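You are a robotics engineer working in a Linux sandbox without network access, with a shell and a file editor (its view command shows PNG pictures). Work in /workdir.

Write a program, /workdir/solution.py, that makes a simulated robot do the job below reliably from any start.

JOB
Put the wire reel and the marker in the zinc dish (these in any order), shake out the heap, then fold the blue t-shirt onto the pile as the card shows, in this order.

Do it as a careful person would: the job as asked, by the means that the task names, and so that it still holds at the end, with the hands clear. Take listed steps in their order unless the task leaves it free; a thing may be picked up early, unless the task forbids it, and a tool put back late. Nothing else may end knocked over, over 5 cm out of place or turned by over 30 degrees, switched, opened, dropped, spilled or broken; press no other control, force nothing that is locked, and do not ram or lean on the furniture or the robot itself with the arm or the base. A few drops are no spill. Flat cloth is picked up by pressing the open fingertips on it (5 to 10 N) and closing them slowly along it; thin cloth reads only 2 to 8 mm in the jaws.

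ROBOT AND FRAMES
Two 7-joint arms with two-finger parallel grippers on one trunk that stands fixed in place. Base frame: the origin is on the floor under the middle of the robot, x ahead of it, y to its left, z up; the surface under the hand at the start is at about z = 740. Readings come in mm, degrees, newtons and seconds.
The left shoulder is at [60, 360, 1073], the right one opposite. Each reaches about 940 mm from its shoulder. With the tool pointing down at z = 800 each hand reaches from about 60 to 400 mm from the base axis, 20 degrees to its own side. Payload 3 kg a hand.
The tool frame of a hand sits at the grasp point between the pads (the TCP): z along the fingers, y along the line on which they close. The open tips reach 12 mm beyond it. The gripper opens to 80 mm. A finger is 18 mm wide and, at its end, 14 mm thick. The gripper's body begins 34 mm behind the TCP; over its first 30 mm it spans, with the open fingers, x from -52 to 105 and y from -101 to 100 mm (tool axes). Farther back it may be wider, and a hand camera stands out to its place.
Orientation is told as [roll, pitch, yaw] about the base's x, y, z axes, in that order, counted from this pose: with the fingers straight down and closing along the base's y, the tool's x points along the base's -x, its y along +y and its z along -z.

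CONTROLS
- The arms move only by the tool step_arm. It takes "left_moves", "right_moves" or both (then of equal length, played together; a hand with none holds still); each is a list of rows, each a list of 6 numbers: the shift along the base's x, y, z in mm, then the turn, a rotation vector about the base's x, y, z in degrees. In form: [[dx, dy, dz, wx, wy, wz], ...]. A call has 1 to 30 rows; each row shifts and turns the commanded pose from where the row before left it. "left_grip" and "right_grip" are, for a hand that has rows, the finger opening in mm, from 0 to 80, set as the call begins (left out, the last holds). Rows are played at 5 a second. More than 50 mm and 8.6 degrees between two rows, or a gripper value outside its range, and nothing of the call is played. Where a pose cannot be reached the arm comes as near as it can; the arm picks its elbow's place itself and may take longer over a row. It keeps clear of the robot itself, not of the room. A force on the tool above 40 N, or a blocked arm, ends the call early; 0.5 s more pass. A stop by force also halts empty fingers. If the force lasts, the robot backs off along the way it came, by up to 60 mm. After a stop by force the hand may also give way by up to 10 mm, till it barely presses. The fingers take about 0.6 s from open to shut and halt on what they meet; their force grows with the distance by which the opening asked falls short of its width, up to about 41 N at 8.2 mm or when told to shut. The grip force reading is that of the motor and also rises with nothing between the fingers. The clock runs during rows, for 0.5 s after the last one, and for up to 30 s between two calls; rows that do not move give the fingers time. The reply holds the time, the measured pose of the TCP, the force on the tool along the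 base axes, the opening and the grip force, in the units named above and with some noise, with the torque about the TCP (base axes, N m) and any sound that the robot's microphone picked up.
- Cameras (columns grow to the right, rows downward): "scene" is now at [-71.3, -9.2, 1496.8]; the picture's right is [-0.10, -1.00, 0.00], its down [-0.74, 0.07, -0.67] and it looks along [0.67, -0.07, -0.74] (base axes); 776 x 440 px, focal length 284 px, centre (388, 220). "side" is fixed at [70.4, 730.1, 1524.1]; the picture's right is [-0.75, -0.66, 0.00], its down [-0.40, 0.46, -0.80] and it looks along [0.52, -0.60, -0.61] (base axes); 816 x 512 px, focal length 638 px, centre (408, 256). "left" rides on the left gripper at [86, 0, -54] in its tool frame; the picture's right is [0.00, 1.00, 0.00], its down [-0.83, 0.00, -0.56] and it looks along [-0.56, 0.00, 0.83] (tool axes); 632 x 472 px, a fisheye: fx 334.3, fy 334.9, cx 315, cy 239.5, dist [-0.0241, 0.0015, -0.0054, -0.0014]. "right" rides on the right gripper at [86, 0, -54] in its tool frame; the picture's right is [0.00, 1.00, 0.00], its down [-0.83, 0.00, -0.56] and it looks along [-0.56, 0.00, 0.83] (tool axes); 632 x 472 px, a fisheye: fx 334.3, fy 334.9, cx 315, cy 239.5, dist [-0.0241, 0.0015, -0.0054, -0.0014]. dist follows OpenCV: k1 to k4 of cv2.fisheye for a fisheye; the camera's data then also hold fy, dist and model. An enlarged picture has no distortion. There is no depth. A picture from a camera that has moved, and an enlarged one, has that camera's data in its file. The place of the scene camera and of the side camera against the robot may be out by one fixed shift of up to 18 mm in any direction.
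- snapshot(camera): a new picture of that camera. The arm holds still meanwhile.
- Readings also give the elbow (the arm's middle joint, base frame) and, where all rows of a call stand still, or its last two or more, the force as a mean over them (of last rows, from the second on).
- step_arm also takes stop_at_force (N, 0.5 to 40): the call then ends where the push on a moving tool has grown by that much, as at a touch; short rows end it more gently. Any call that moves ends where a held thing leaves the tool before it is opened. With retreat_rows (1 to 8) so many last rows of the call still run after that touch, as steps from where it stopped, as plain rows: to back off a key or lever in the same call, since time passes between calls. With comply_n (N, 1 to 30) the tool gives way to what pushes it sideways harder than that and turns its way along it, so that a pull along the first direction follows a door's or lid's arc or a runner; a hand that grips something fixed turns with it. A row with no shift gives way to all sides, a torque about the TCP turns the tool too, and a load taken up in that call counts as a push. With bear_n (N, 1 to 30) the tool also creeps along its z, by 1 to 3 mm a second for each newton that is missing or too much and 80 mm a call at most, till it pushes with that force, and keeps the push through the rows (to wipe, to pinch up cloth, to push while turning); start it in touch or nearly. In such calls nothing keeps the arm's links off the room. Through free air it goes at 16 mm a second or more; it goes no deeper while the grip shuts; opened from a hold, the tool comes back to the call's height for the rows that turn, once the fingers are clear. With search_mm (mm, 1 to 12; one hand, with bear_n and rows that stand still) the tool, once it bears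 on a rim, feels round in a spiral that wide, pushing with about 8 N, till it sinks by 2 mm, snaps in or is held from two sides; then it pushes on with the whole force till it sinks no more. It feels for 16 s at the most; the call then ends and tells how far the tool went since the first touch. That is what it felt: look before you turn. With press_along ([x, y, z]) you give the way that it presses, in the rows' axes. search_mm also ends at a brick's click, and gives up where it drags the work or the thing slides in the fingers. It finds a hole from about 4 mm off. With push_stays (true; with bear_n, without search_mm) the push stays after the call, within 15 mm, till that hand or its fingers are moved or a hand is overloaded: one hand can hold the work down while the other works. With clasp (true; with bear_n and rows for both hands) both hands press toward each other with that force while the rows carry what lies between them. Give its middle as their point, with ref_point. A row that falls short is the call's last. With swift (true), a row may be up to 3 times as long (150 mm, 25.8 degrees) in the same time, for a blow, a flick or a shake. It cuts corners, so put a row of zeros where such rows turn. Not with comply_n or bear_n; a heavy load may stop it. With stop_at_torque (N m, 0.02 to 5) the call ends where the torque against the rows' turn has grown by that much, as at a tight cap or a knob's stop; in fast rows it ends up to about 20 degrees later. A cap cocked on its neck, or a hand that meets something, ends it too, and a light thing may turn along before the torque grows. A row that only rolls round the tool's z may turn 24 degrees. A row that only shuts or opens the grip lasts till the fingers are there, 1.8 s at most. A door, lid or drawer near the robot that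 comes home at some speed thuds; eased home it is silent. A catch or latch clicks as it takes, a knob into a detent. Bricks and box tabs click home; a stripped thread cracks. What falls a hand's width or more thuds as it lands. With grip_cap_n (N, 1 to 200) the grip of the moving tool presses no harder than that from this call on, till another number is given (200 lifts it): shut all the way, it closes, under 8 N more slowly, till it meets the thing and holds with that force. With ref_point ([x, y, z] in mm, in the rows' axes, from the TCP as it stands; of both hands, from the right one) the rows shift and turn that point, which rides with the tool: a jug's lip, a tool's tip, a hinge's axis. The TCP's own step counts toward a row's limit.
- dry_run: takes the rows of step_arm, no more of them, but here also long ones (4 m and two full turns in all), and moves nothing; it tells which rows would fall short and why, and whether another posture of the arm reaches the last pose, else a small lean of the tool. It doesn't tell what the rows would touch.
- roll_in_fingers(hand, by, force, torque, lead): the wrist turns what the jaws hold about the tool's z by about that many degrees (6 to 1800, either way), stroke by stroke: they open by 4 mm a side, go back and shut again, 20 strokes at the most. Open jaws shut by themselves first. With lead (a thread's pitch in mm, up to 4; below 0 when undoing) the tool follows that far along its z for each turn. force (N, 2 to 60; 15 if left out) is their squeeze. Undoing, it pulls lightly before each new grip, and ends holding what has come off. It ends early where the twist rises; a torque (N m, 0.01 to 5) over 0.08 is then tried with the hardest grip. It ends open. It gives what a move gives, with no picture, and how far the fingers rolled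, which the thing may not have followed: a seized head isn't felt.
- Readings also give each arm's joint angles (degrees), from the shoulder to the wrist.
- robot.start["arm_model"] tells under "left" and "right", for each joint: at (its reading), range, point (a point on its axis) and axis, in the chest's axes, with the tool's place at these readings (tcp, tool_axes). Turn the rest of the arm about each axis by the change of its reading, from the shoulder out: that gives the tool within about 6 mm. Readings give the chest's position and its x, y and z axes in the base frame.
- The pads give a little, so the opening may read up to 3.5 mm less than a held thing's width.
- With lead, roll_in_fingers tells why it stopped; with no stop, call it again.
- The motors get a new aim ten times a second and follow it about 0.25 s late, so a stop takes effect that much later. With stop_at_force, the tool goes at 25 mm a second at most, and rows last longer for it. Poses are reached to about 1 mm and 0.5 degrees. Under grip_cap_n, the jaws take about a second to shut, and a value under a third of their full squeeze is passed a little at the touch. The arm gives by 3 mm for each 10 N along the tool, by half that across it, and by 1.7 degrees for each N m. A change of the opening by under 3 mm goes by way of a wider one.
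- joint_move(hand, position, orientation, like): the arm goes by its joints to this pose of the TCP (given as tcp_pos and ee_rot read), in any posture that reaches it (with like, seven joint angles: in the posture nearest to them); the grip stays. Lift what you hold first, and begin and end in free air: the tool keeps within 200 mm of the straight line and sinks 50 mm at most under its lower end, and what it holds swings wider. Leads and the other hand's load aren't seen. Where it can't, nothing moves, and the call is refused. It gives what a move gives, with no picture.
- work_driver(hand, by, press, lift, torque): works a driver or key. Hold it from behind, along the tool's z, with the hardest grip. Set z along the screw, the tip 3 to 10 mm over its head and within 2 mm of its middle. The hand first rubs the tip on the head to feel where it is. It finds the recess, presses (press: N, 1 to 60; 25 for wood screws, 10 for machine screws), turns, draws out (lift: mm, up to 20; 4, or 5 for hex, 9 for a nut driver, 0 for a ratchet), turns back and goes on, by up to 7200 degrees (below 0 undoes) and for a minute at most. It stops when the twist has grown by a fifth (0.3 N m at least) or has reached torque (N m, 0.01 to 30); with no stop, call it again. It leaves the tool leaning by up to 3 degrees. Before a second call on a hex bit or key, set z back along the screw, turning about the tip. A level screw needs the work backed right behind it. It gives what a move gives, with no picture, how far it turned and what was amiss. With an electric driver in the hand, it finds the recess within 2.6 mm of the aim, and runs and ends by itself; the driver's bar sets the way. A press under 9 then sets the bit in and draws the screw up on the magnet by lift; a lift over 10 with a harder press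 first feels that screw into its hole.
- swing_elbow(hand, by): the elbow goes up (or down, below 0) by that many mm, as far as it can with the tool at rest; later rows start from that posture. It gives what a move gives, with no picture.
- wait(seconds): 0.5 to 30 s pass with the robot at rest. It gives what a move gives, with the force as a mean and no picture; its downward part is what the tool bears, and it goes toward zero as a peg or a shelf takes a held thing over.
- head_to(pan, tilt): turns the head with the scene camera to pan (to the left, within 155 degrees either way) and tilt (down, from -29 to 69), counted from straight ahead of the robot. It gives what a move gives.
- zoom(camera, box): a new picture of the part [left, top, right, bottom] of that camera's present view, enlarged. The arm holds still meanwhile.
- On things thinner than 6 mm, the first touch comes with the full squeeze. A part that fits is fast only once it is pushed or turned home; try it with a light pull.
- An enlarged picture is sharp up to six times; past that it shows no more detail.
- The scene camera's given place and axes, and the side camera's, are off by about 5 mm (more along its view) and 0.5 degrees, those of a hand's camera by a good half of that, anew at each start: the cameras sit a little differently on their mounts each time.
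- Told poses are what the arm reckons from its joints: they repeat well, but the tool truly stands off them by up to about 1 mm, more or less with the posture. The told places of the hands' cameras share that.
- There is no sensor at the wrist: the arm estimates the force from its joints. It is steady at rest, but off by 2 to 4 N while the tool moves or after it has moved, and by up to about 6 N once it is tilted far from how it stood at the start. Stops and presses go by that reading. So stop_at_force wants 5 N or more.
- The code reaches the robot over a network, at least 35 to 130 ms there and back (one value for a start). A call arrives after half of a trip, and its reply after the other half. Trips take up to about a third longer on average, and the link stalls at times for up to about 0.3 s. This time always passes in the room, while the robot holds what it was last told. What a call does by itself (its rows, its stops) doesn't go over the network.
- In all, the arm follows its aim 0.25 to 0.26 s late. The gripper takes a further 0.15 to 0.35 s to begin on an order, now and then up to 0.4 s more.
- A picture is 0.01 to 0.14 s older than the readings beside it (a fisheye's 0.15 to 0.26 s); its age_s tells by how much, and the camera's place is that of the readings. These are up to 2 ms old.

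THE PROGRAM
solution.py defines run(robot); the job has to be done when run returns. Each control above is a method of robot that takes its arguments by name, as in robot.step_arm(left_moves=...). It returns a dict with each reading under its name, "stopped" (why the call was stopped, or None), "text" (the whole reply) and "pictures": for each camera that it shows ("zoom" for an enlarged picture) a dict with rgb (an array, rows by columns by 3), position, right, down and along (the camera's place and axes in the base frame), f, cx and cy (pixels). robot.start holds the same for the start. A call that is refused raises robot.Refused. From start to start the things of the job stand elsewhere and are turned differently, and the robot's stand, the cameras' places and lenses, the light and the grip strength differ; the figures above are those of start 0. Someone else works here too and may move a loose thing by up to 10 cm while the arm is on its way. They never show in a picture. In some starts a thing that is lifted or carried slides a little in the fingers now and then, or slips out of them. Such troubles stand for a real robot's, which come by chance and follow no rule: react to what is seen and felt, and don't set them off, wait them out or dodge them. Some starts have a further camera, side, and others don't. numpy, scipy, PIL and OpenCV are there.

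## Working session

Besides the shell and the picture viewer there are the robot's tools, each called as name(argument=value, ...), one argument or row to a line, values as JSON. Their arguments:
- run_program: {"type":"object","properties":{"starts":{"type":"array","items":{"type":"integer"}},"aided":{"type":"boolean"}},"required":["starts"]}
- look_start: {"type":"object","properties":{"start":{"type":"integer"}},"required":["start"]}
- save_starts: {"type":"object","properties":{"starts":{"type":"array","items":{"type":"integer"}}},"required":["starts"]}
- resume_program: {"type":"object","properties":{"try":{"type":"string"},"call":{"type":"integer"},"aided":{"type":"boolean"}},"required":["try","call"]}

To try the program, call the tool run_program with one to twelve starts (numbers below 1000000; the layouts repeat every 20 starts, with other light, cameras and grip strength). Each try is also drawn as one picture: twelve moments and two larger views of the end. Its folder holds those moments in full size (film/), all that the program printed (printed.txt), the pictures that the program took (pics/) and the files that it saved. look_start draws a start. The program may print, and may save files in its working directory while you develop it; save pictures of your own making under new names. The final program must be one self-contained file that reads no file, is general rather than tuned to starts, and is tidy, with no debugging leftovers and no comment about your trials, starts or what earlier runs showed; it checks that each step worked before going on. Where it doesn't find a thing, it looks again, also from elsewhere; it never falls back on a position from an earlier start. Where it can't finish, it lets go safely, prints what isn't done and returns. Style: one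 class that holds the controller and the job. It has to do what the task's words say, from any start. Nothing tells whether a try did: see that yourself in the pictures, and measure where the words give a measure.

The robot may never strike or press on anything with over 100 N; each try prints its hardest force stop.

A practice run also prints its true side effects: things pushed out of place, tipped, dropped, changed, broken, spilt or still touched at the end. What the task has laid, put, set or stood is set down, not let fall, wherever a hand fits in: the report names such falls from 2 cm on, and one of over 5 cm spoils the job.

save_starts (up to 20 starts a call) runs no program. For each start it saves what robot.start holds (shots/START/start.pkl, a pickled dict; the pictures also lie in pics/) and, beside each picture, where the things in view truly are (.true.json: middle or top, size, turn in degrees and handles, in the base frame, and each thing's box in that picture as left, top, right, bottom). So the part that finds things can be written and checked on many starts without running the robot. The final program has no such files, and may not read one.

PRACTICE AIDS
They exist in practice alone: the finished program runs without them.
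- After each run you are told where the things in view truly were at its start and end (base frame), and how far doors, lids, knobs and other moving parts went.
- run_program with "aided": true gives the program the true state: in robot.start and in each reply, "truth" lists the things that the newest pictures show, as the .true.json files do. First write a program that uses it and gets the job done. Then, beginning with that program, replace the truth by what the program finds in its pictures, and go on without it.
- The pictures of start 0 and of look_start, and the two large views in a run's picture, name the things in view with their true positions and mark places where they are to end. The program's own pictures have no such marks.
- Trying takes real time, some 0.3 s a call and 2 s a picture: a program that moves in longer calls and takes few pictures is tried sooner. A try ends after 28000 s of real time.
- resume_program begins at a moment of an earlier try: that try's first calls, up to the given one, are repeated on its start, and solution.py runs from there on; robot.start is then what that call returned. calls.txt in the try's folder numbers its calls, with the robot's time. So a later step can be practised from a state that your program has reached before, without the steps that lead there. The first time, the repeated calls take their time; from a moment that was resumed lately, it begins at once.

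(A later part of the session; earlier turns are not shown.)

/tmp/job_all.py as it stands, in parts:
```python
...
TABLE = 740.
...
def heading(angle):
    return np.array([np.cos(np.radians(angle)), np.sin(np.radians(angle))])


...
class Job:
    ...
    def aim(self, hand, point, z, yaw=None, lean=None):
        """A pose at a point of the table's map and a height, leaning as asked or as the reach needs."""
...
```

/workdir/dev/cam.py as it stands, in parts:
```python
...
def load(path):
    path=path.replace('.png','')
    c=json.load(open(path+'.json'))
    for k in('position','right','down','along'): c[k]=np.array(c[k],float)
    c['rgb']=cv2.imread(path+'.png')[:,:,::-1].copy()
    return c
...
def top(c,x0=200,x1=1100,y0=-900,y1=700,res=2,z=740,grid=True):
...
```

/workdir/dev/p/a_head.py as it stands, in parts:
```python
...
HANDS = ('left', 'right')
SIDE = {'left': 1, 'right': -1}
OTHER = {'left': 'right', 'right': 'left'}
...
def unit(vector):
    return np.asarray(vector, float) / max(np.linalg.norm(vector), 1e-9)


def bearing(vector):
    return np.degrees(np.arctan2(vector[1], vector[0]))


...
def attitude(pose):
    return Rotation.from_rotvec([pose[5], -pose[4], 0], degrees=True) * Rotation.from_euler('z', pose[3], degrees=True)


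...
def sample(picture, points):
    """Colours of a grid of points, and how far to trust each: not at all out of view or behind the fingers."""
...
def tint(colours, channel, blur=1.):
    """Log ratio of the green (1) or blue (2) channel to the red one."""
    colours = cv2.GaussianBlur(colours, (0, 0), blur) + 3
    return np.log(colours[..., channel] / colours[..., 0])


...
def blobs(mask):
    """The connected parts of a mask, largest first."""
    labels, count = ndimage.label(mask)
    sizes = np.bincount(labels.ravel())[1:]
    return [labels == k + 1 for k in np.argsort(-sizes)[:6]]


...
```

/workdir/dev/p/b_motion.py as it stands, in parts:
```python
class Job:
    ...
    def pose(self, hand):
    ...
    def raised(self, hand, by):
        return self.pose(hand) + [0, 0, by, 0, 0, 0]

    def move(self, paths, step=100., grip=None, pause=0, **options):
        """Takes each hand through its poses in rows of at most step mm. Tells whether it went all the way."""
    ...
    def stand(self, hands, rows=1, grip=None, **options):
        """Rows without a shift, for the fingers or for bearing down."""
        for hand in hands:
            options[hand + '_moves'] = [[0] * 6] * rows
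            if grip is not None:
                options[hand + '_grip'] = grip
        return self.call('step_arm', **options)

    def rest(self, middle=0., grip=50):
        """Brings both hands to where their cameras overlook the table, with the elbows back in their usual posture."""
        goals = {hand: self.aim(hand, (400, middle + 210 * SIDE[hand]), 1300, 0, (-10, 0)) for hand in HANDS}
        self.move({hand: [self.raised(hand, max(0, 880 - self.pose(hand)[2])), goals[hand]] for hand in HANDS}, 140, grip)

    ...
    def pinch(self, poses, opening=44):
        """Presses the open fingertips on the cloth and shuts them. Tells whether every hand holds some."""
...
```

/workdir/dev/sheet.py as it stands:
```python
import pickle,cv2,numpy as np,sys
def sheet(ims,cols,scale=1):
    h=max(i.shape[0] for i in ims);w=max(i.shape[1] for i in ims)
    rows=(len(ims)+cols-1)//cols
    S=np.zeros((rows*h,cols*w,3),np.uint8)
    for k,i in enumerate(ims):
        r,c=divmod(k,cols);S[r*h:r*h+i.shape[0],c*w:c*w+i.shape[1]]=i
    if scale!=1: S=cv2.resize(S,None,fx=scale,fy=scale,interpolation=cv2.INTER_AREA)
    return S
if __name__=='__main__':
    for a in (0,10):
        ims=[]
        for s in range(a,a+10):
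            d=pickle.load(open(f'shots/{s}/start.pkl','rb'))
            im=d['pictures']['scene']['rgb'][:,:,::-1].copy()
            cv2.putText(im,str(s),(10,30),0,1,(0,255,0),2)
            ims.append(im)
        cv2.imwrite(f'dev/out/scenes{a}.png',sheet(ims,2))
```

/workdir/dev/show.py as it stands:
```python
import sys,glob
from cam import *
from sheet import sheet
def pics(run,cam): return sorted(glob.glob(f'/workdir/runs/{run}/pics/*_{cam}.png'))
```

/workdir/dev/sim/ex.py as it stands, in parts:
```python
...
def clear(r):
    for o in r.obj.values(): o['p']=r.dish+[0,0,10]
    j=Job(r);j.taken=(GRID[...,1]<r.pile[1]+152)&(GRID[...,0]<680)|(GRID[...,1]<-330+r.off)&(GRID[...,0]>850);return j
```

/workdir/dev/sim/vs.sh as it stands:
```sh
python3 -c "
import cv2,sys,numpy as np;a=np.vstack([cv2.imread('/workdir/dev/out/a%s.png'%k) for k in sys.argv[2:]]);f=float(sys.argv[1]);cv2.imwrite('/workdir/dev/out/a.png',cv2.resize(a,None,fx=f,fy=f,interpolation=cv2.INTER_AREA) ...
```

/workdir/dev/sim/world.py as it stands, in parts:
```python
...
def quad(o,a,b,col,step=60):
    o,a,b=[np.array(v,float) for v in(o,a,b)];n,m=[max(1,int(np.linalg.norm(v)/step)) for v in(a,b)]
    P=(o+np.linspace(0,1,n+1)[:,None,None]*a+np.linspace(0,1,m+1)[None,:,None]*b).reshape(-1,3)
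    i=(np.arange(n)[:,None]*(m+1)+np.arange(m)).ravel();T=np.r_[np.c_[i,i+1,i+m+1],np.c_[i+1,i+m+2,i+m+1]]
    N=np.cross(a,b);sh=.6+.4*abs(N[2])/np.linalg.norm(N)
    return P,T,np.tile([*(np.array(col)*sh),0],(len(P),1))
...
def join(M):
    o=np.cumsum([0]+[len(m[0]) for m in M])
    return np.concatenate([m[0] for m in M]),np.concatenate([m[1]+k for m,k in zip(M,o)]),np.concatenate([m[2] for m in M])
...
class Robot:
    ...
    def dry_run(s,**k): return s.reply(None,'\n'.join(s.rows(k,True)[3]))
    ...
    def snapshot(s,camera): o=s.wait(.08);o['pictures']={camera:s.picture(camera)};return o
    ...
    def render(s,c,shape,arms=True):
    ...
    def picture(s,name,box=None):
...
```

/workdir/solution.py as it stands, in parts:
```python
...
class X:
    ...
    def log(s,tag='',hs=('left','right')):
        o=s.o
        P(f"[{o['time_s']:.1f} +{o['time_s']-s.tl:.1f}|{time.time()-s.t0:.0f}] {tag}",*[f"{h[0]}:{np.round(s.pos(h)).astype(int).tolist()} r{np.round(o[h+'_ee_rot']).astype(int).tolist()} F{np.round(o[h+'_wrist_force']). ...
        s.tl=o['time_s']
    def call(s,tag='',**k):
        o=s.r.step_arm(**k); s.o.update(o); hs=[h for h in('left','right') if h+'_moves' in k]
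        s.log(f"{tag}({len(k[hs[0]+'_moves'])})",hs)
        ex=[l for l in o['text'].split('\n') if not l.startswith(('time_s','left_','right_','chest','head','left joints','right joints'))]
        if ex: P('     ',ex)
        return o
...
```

View /workdir/dev/out/a.png

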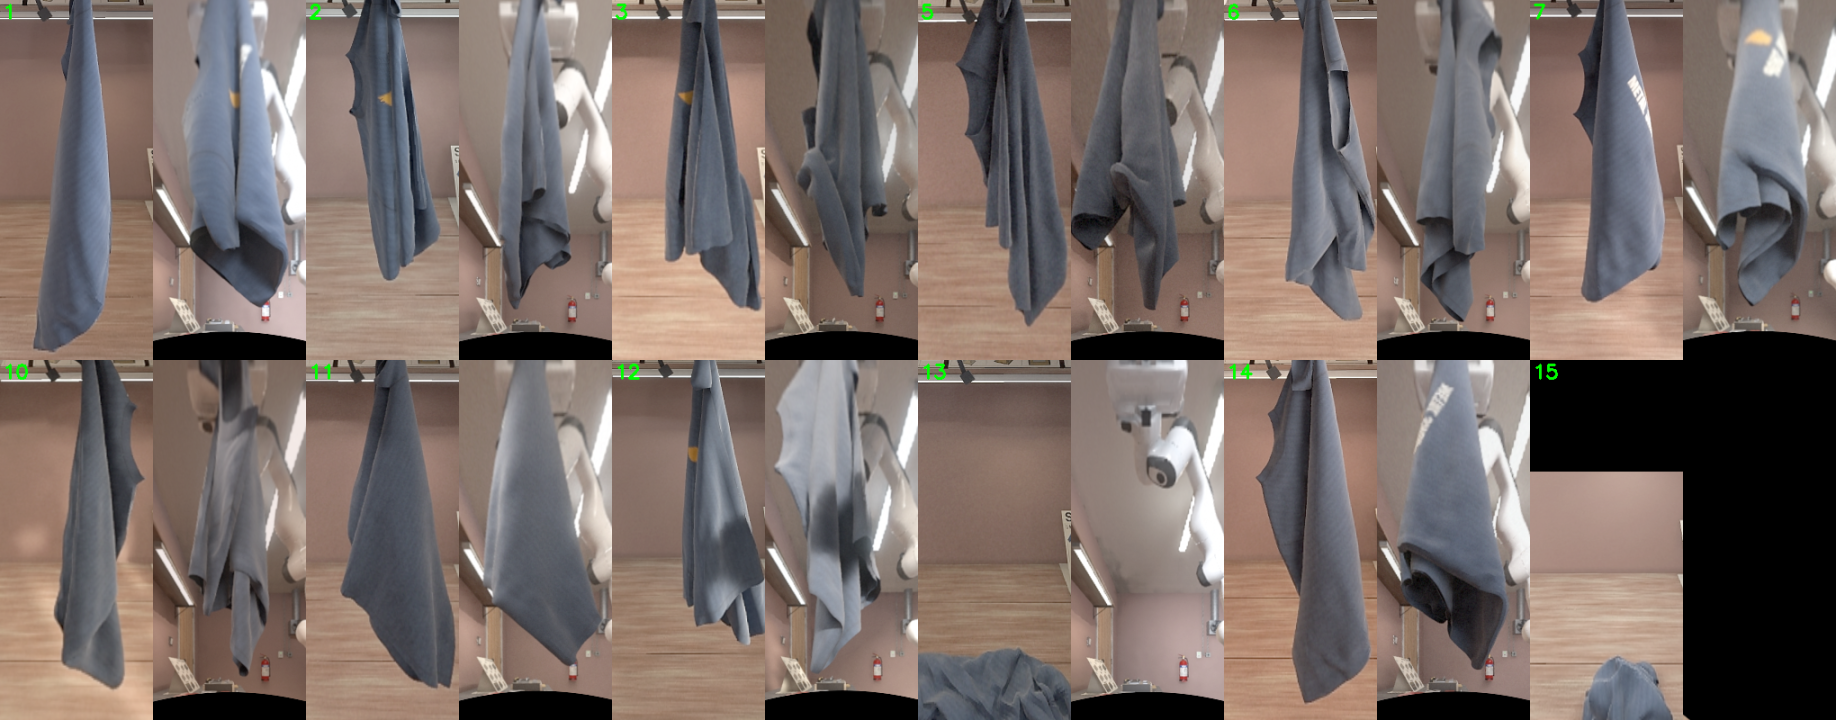

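```bash
cd /workdir/dev/sim; cat > e2.py <<'E'
from ex import *
ims=[]
for c,comp in eval(sys.argv[2]):
    r=Robot(3,flat=(585,-10,40,-1),c=c);r.c.comp=comp;j=clear(r);h='right';p=r.at(335,215)
    j.pinch({h:j.aim(h,p,TABLE,0)});j.move({'left':[j.aim('left',(350,500),1200,0)],h:[j.aim(h,p,900),j.aim(h,(480,0),1600)]},pause=12)
    print(c,comp,[(r.p[h]-r.at(*q)).round().tolist() for q in((76,0),(-76,0),(-345,215),(245,680),(-245,680))])
    for a in(0,60,120):
        d=np.r_[heading(a),0];cam=dict(position=np.array([480,0,1220])-d*3000,right=np.r_[heading(a-90),0],down=np.array([0,0,-1.]),along=d,f=1000,cx=65,cy=140)
        M=r.room;r.room=quad([0,0,0],[1,0,0],[0,1,0],(0,0,0));ims.append((r.render(cam,(280,130),False)*1.6).clip(0,255).astype(np.uint8)[:,:,::-1]);r.room=M
cv2.imwrite(f'/workdir/dev/out/a{sys.argv[1]}.png',sheet(ims,12))
E
export OMP_NUM_THREADS=1 OPENBLAS_NUM_THREADS=1; (python3 e2.py 1 "[(13,.05),(17,.05),(21,.05),(25,.05)]" > /tmp/o1 2>&1 &  python3 e2.py 2 "[(13,.5),(17,.5),(21,.5),(17,1)]" >/tmp/o2 2>&1; wait); cat /tmp/o1 /tmp/o2 | cut -c1-260; sh vs.sh 1 1 2
```

```text
13 0.05 [[76.0, -26.0, 308.0], [51.0, -10.0, 449.0], [-56.0, 32.0, 709.0], [50.0, -15.0, 520.0], [15.0, -66.0, 767.0]]
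17 0.05 [[12.0, -32.0, 322.0], [38.0, 38.0, 450.0], [-13.0, -26.0, 709.0], [-58.0, -86.0, 508.0], [-52.0, -1.0, 770.0]]
21 0.05 [[61.0, 12.0, 309.0], [39.0, -36.0, 450.0], [-64.0, 22.0, 709.0], [-22.0, 76.0, 513.0], [-64.0, 1.0, 769.0]]
25 0.05 [[40.0, 55.0, 308.0], [44.0, 15.0, 449.0], [-95.0, -34.0, 706.0], [59.0, 76.0, 510.0], [-7.0, -18.0, 770.0]]
13 0.5 [[-49.0, -31.0, 311.0], [15.0, -22.0, 447.0], [-45.0, -64.0, 685.0], [7.0, -38.0, 515.0], [-42.0, 7.0, 756.0]]
17 0.5 [[-38.0, 52.0, 309.0], [21.0, 51.0, 445.0], [-68.0, -81.0, 684.0], [25.0, 79.0, 507.0], [-22.0, -3.0, 756.0]]
21 0.5 [[-14.0, 71.0, 307.0], [23.0, 28.0, 447.0], [-56.0, -83.0, 685.0], [-46.0, 93.0, 505.0], [-36.0, -28.0, 757.0]]
17 1 [[4.0, 53.0, 311.0], [60.0, 9.0, 445.0], [-31.0, -25.0, 682.0], [42.0, -83.0, 495.0], [-30.0, 27.0, 757.0]]
```

View /workdir/dev/out/a.png

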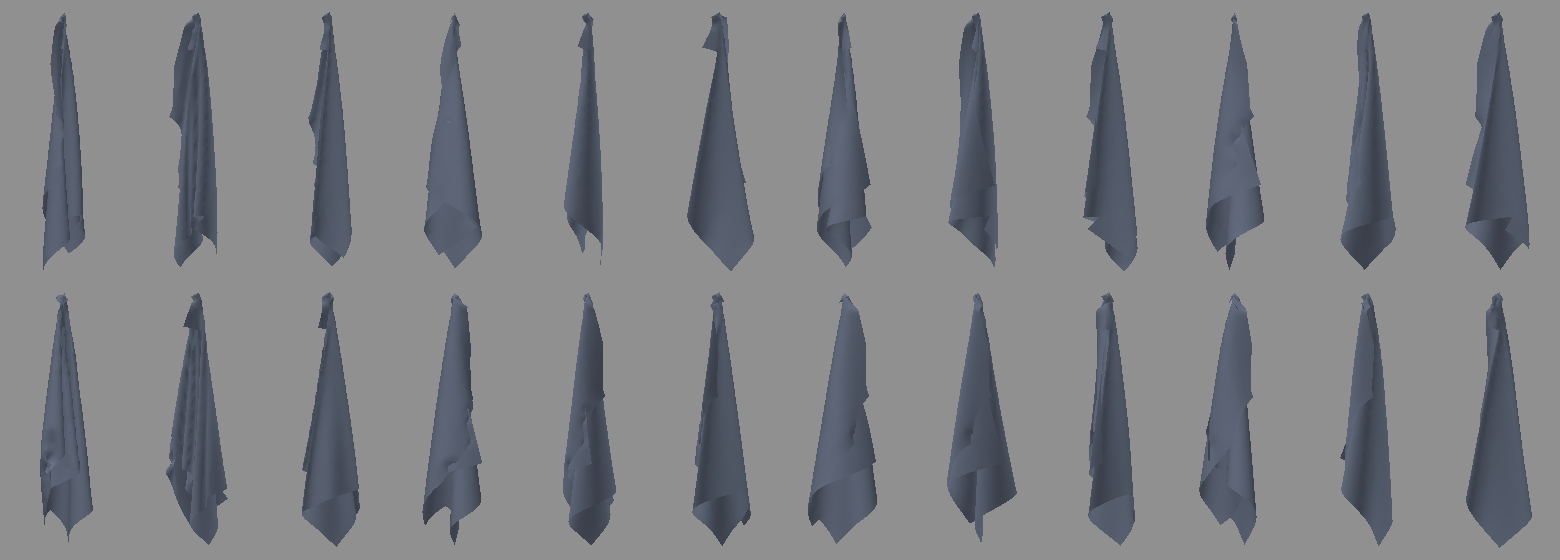

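```bash
cd /workdir/dev; cat > v2.py <<'E'
from show import *
R='/workdir/runs/007_start%d/pics/%s.png'
g=lambda a:(255*(a/255.)**.6).astype(np.uint8)
ims=[]
for r in(5,7):
    ps=pics(f'007_start{r}','scene');L=pics(f'007_start{r}','left')
    ims+=[cv2.resize(cv2.imread(ps[1])[40:400,280:500],(330,540)),cv2.resize(cv2.imread(L[1]),(500,374)),cv2.resize(cv2.imread(L[2]),(500,374)),cv2.resize(cv2.imread(ps[2])[0:180,320:460],(420,540),interpolation=cv2.INTER_CUBIC)]
W=[np.hstack([np.pad(i,((0,540-i.shape[0]),(0,0),(0,0))) for i in ims[k:k+4]]) for k in(0,4)]
cv2.imwrite('out/a.png',cv2.resize(g(np.vstack(W)),None,fx=.85,fy=.85))
E
python3 v2.py; grep -h "shirt \[" ../runs/007_start{2,7,10}/log.txt | cut -c1-140 | head -20
```

```text
    shirt [[533, 57, 743], [559, -47, 742], [415, 44, 752], [600, 32, 741], [509, -146, 744]] top 884.0 open 0.12
    shirt [[440, 122, 1235], [392, 42, 1173], [460, -14, 1005], [547, 68, 1101], [510, -4, 1102]] top 1482.0 open 0.08
    shirt [[541, -40, 914], [461, -100, 1139], [480, -16, 1636], [479, -6, 1026], [586, 67, 1381]] top 1685.0 open 0.06
    shirt [[511, -7, 753], [415, 180, 755], [680, 280, 741], [508, 163, 741], [585, 334, 755]] top 840.0 open 0.19
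    shirt [[511, -7, 753], [415, 180, 755], [680, 280, 741], [508, 163, 741], [585, 334, 755]] top 839.0 open 0.19
    shirt [[511, -7, 753], [415, 180, 755], [680, 280, 741], [508, 163, 741], [585, 334, 755]] top 839.0 open 0.19
    shirt [[503, -147, 743], [477, -43, 742], [621, -134, 752], [436, -122, 741], [527, 56, 744]] top 884.0 open 0.12
    shirt [[493, -21, 1149], [493, 21, 1171], [540, 123, 1087], [407, -8, 1056], [425, 90, 1123]] top 1472.0 open 0.09
    shirt [[504, 23, 1140], [490, -6, 918], [519, -65, 1046], [479, -13, 1636], [483, 44, 1400]] top 1683.0 open 0.08
    shirt [[520, -148, 1243], [502, -324, 1335], [530, -254, 1278], [480, 351, 1321], [511, 115, 1191]] top 1371.0 open 0.21
    shirt [[766, -143, 745], [838, -328, 749], [806, -238, 741], [838, 361, 749], [688, 102, 742]] top 792.0 open 0.29
    shirt [[766, -143, 745], [838, -328, 749], [806, -238, 741], [838, 361, 749], [688, 102, 742]] top 792.0 open 0.29
    shirt [[766, -143, 745], [838, -328, 749], [806, -238, 741], [838, 361, 749], [688, 102, 742]] top 792.0 open 0.29
    shirt [[533, 57, 743], [559, -47, 742], [415, 44, 752], [600, 32, 741], [509, -146, 744]] top 884.0 open 0.12
    shirt [[473, 86, 1165], [389, 14, 1108], [470, -7, 1006], [471, 103, 1101], [506, 19, 1097]] top 1480.0 open 0.08
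    shirt [[453, -55, 898], [524, -77, 1106], [489, 10, 1630], [513, -44, 1059], [449, -100, 1420]] top 1683.0 open 0.06
    shirt [[478, -394, 1331], [486, -109, 1021], [466, 380, 1306], [502, -192, 1085], [512, 179, 1159]] top 1373.0 open 0.15
    shirt [[291, -390, 742], [641, -89, 742], [309, 383, 743], [610, -170, 746], [515, 197, 742]] top 775.0 open 0.44
    shirt [[291, -390, 742], [641, -89, 742], [309, 383, 743], [610, -170, 746], [515, 197, 742]] top 775.0 open 0.44
    shirt [[291, -390, 742], [641, -89, 742], [309, 383, 743], [610, -170, 746], [515, 197, 742]] top 775.0 open 0.44
```

View /workdir/dev/out/a.png

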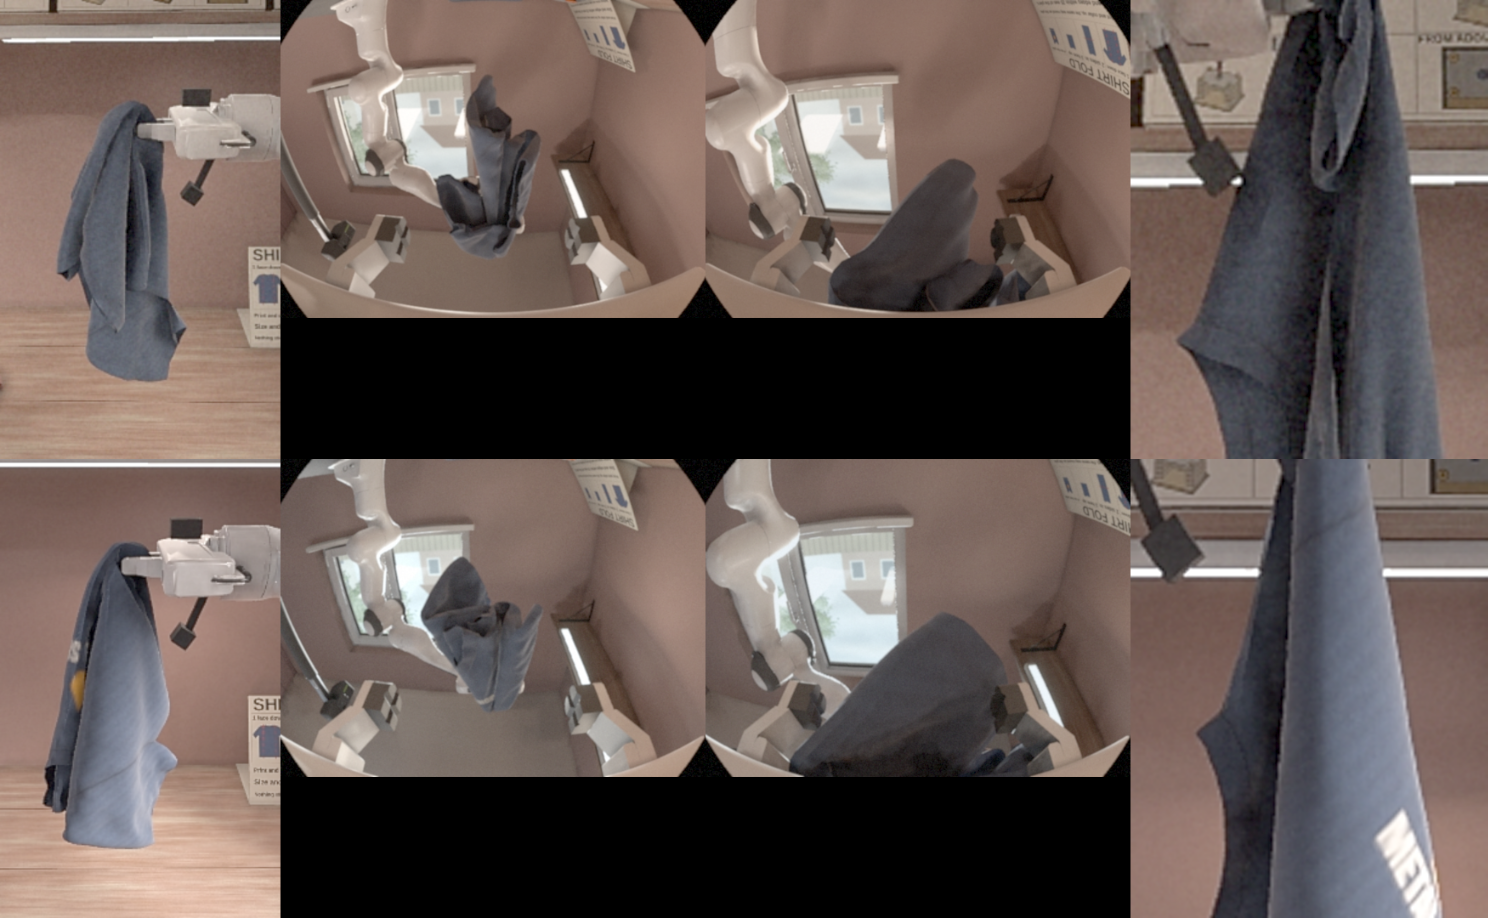

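```bash
cd /workdir/dev/p; cat >> a_head.py <<'E'

def side_view(picture, top, width=210.):
    """Cloth that hangs from a point, seen on the upright plane through that point: the plane's points and a mask."""
    across = heading(bearing(top - picture['position']) + 90)
    heights, offsets = np.meshgrid(np.arange(top[2] + 30, TABLE - 120, -3.), np.arange(-width, width, 3.), indexing='ij')
    points = np.dstack([top[:2] + offsets[..., None] * across, heights])
    colours, weight = sample(picture, points)
    seen = ndimage.binary_erosion(weight > 0, iterations=2, border_value=1)
    blue, bright = tint(colours, 2, 0.8), colours.mean(-1)
    core = seen & (np.abs(offsets) < width - 130) & (bright < np.percentile(bright[seen], 70))
    if core.sum() < 50:
        return points, np.zeros_like(seen), seen
    cloth, room = np.percentile(blue[core], 85), np.percentile(blue[seen], 20)
    shade = np.median(bright[core & (blue >= cloth)])
    mask = seen & (blue - room > 0.62 * max(cloth - room, 0.3)) & (bright < 2.1 * shade)
    parts = blobs(ndimage.binary_opening(mask)) or [mask]
    mask = max(parts, key=lambda part: (part & core).sum())
    return points, ndimage.binary_fill_holes(mask), seen


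def spikes(points, mask, seen):
    """Corners that stand out sideways from hanging cloth, each with how far it stands out."""
    found = []
    for flip in (1, -1):
        body, spots = mask[:, ::flip], points[:, ::flip]
        first = body.argmax(1)
        rows = np.arange(len(first))
        edge = np.where(body.any(1) & seen[:, ::flip][rows, np.maximum(first - 3, 0)], -3. * first, np.nan)
        edge = ndimage.uniform_filter1d(np.nan_to_num(edge, nan=-9e3), 2)
        above, below = np.roll(edge, 11), np.roll(edge, -11)
        rise = np.where(np.minimum(above, below) > -2e3, edge - (above + below) / 2, 0)
        peak = (rise == ndimage.maximum_filter1d(rise, 25)) & (rise > 6) & (edge > below + 2) & (edge > above + 2)
        found += [(spots[row, first[row]], rise[row]) for row in rows[peak] if 11 <= row < len(rows) - 11]
    return found


def meet(rays):
    """The point nearest to some rays (origin, point on it), and its largest distance from them."""
    planes = [np.eye(3) - np.outer(unit(point - origin), unit(point - origin)) for origin, point in rays]
    nearest = np.linalg.lstsq(sum(planes), sum(plane @ ray[0] for plane, ray in zip(planes, rays)), rcond=None)[0]
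    return nearest, max(np.linalg.norm(plane @ (nearest - ray[0])) for plane, ray in zip(planes, rays))

E
cd ..; cat > v3.py <<'E'
from show import *
exec(open('p/a_head.py').read())
ims=[]
for r in [1,2,3,5,6,7,10,11,12,14]:
    ps=pics(f'007_start{r}','scene');k=int(ps[2][-13:-10]);hp=[p for p in pics(f'007_start{r}','right') if int(p[-13:-10])>k][0]
    for f,top in((ps[2],[480,0,1660]),(hp,[480,0,1660]),(pics(f'007_start{r}','left')[1],[480,0,1450])):
        c=load(f);P,m,seen=side_view(c,np.array(top,float));im=(255*(sample(c,P)[0][:,:,::-1]/255.)**.65).astype(np.uint8).copy()
        cv2.drawContours(im,cv2.findContours(m.astype(np.uint8),0,1)[0],-1,(0,255,0),1)
        for p,w in spikes(P,m,seen):
            i,j=np.unravel_index(np.linalg.norm(P-p,axis=2).argmin(),m.shape);cv2.circle(im,(int(j),int(i)),4,(0,0,255),1);cv2.putText(im,'%d'%w,(int(j)+5,int(i)),0,.4,(0,255,255),1)
        ims.append(im[:300])
cv2.imwrite('out/a.png',sheet(ims,12,1.1))
E
python3 v3.py
```

```text
(no output)
```

View /workdir/dev/out/a.png

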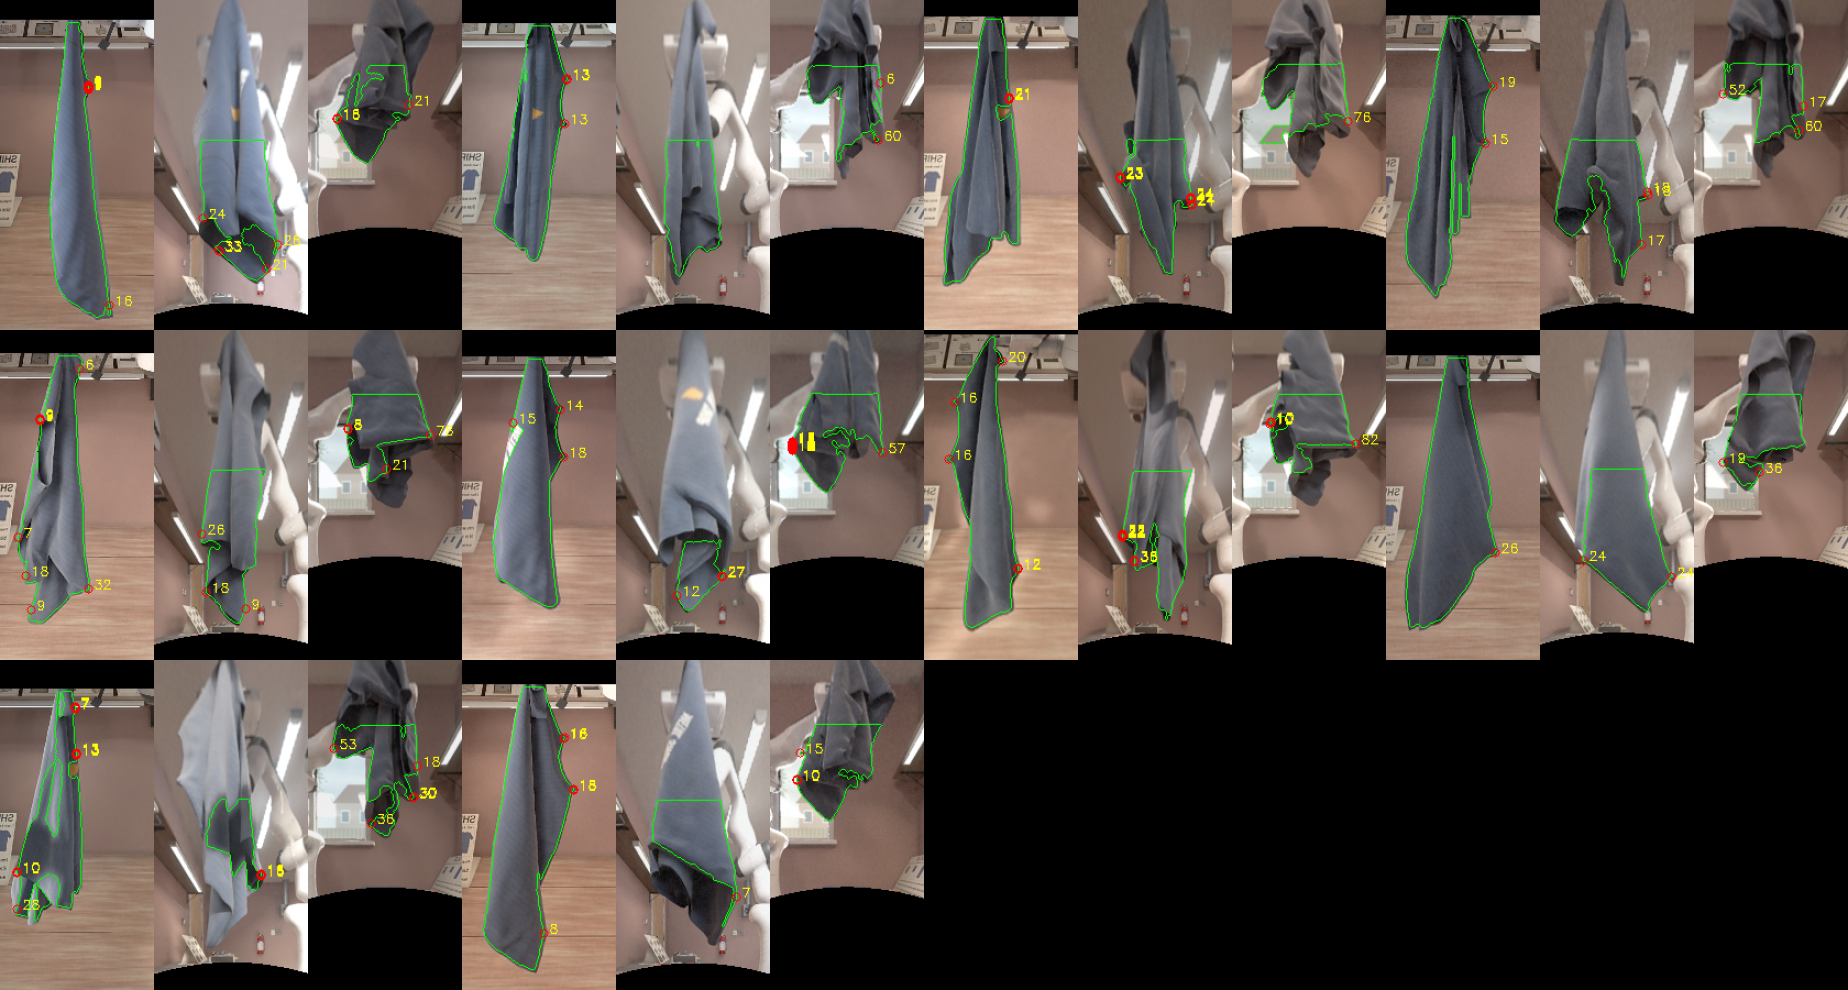

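```bash
cd /workdir/dev/p; python3 - <<'E'
s=open('a_head.py').read()
a=s.index("    cloth, room = np.percentile(blue[core], 85)");b=s.index("    parts = blobs(ndimage.binary_opening(mask)) or [mask]")
s=s[:a]+"""    cloth, room = np.percentile(blue[core], 90), np.percentile(blue[seen], 25)
    darkness = np.log((np.median(bright[seen & (blue < room + 0.1)]) + 3) / (bright + 3))
    mask = seen & ((blue - room) / max(cloth - room, 0.4) + 0.45 * np.clip(darkness, -1, 0.8) > 0.6) & (bright < 205)
"""+s[b:]
s=s.replace("""        edge = ndimage.uniform_filter1d(np.nan_to_num(edge, nan=-9e3), 2)
""","""        edge = ndimage.gaussian_filter1d(ndimage.grey_closing(np.nan_to_num(edge, nan=-9e3), 21), 0.8)
""").replace("rise = np.where(np.minimum(above, below) > -2e3,","rise = np.where(np.minimum(above, below) > -3 * body.shape[1],")
open('a_head.py','w').write(s)
E
cat > z_debug.py <<'E'


import time
LOG=open('log.txt','w',buffering=1)
def P(*a): print(*[np.round(x).astype(int).tolist() if isinstance(x,np.ndarray) else round(x,2) if isinstance(x,float) else x for x in a],file=LOG)
class Spy:
    def __init__(s,robot): s.r=robot;s.start=robot.start;s.Refused=robot.Refused;s.t0=time.time();s.n=0;s.truth=robot.start.get('truth');s.last=None
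    def __getattr__(s,name):
        def f(**k):
            import sys
            fr=sys._getframe(1);st=[]
            while fr and len(st)<3:
                if fr.f_code.co_name not in('call','move','stand','snapshot','<listcomp>','<dictcomp>','run','<module>'): st.append(fr.f_code.co_name)
                fr=fr.f_back
            o=getattr(s.r,name)(**k);s.n+=1
            hs=[h for h in HANDS if h+'_moves' in k or k.get('hand')==h];I=lambda v:','.join('%d'%round(x) for x in v)
            P(f"#{s.n} t{o['time_s']:.1f}|{time.time()-s.t0:.0f} {'<'.join(st[:2])} {name if name!='step_arm' else len(k[hs[0]+'_moves'])} {k.get('camera','')}",*[f"{h[0]}:{I(o[h+'_tcp_pos'])} F{I(o[h+'_wrist_force'])} w{o[h+'_gripper_width']} r[{I(o[h+'_ee_rot'])}] q[{I(o[h+'_joint angles'])}]" for h in hs])
            ex=[l for l in o['text'].split('\n') if l and not l.startswith(('time_s','left_','right_','chest','head','left joints','right joints','stops so far'))]
            if ex and name not in('snapshot','zoom'): P('     !',' / '.join(ex)[:330])
            if 'truth' in o:
                s.truth=o['truth'];t=s.thing('blue t-shirt')
                if t and name in('snapshot','zoom'):
                    line='     shirt %s top %d open %.2f'%(' '.join(I(c) for c in t['own_corners']+[t['neck']]),t['top_z'],t['lies_open'])
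                    if line!=s.last: P(line)
                    s.last=line
            return o
        return f
    def thing(s,n):
        T=[t for t in s.truth or [] if t['name']==n]
        return max(T,key=lambda t:t.get('centre',[0,0,0])[2]) if T else None
E
cd ..; cat > mk.sh <<'E'
#!/bin/bash
# job + logging + what comes on stdin
cat /workdir/dev/p/[a-y]_*.py /workdir/dev/p/z_debug.py - > /workdir/solution.py
E
cat > lg.sh <<'E'
#!/bin/bash
sed 's/ q\[[^]]*\]//g; s/ r\[[^]]*\]//g; s/, /,/g' /workdir/runs/$1/log.txt | cut -c1-${2:-190}
E
python3 - <<'E' > var.py
import pickle
print('KEY=',{tuple(pickle.load(open(f'/workdir/shots/{s}/start.pkl','rb'))['left_tcp_pos']):s for s in range(20)})
E
(cat var.py; cat <<'E'
def run(robot):
    r=Spy(robot);j=Job(r);st=KEY[tuple(robot.start['left_tcp_pos'])]
    j.rest();j.snapshot('left');j.snapshot('right');j.call('head_to',pan=0,tilt=50);j.snapshot('scene')
    def pile():
        j.snapshot('right');t=r.thing('folded blue t-shirt');P('   pile',t['centre'],t['yaw']);return np.array(t['centre'])
    c=pile()
    if st==1:
        def dry(tag,poses):
            k={}
            for h,q in poses.items():
                a=j.pose(h);m=j.aim(h,q,950,q[3]);W=np.r_[np.linspace(a,m,6),np.linspace(m,q,4)[1:]]
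                k[h+'_moves']=[[*(b-a)[:3],*(attitude(b)*attitude(a).inv()).as_rotvec(degrees=True)] for a,b in zip(W,W[1:])];k[h+'_moves']=np.array(k[h+'_moves']).tolist()
            P(tag,*poses.values());P(r.r.dry_run(**k)['text'][:500])
        dry('hem',{h:j.aim(h,(865,80*SIDE[h]),756,-90*SIDE[h]) for h in HANDS})
        dry('hem start',{h:j.aim(h,(930,200*SIDE[h]),1350,-90*SIDE[h]) for h in HANDS})
        dry('near',{h:j.aim(h,(250,200*SIDE[h]),760,-90*SIDE[h]) for h in HANDS})
        dry('near hem',{h:j.aim(h,(250,80*SIDE[h]),780,-90*SIDE[h]) for h in HANDS})
        for far in HANDS:
            s=SIDE[far];near=OTHER[far]
            j.move({far:[j.aim(far,(700,300*s),1050,0),j.aim(far,(860,235*s),800,0,24)],near:[j.aim(near,(330,0),1100,40*s),j.aim(near,(330,100*s),1000,60*s,25)]})
            j.move({near:[j.aim(near,(390,345*s),900,60*s,26),j.aim(near,(390,345*s),830,60*s,26)]});j.snapshot('scene');j.rest()
    h='right';j.move({h:[j.aim(h,(c[0]-20,c[1]+60),1200,0,(-12,-5))]});c=pile()
    bear,lean,step,dy={0:(15,15,10,-40),1:(10,25,10,-40),2:(15,25,10,-40),3:(20,15,10,-40),4:(15,20,20,-40),5:(10,20,20,-40),6:(20,25,20,0),7:(15,20,20,0),8:(12,35,15,0),9:(8,35,15,0),10:(25,10,15,-40),11:(15,20,40,-40)}[st]
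    P(bear,lean,step,dy);yaw=-90 if lean<30 else 90
    p=j.aim(h,c[:2]+[0,dy],802,yaw,(0,-lean));j.move({h:[j.aim(h,p+[0,40,0,0,0,0],950,yaw,(0,-lean)),p]},grip=78);j.stand([h],5,bear_n=bear)
    j.move({h:[j.pose(h)+[0,160,0,0,0,0]]},step,bear_n=bear)
    j.move({h:[j.raised(h,120),j.aim(h,(c[0]-20,c[1]+160),1200,0,(-12,-5))]});c=pile()
    y=c[1]+143+40;p=j.aim(h,(c[0],y),765,90,(0,-40));j.move({h:[j.aim(h,p,950,90,(0,-40)),p]})
    j.move({h:[p-[0,100,0,0,0,0]]},15);j.move({h:[p,j.raised(h,150),j.aim(h,(c[0]-20,c[1]),1200,0,(-12,-5))]});pile()
E
) | ./mk.sh; python3 -m py_compile ../solution.py
```

```text
(no output)
```

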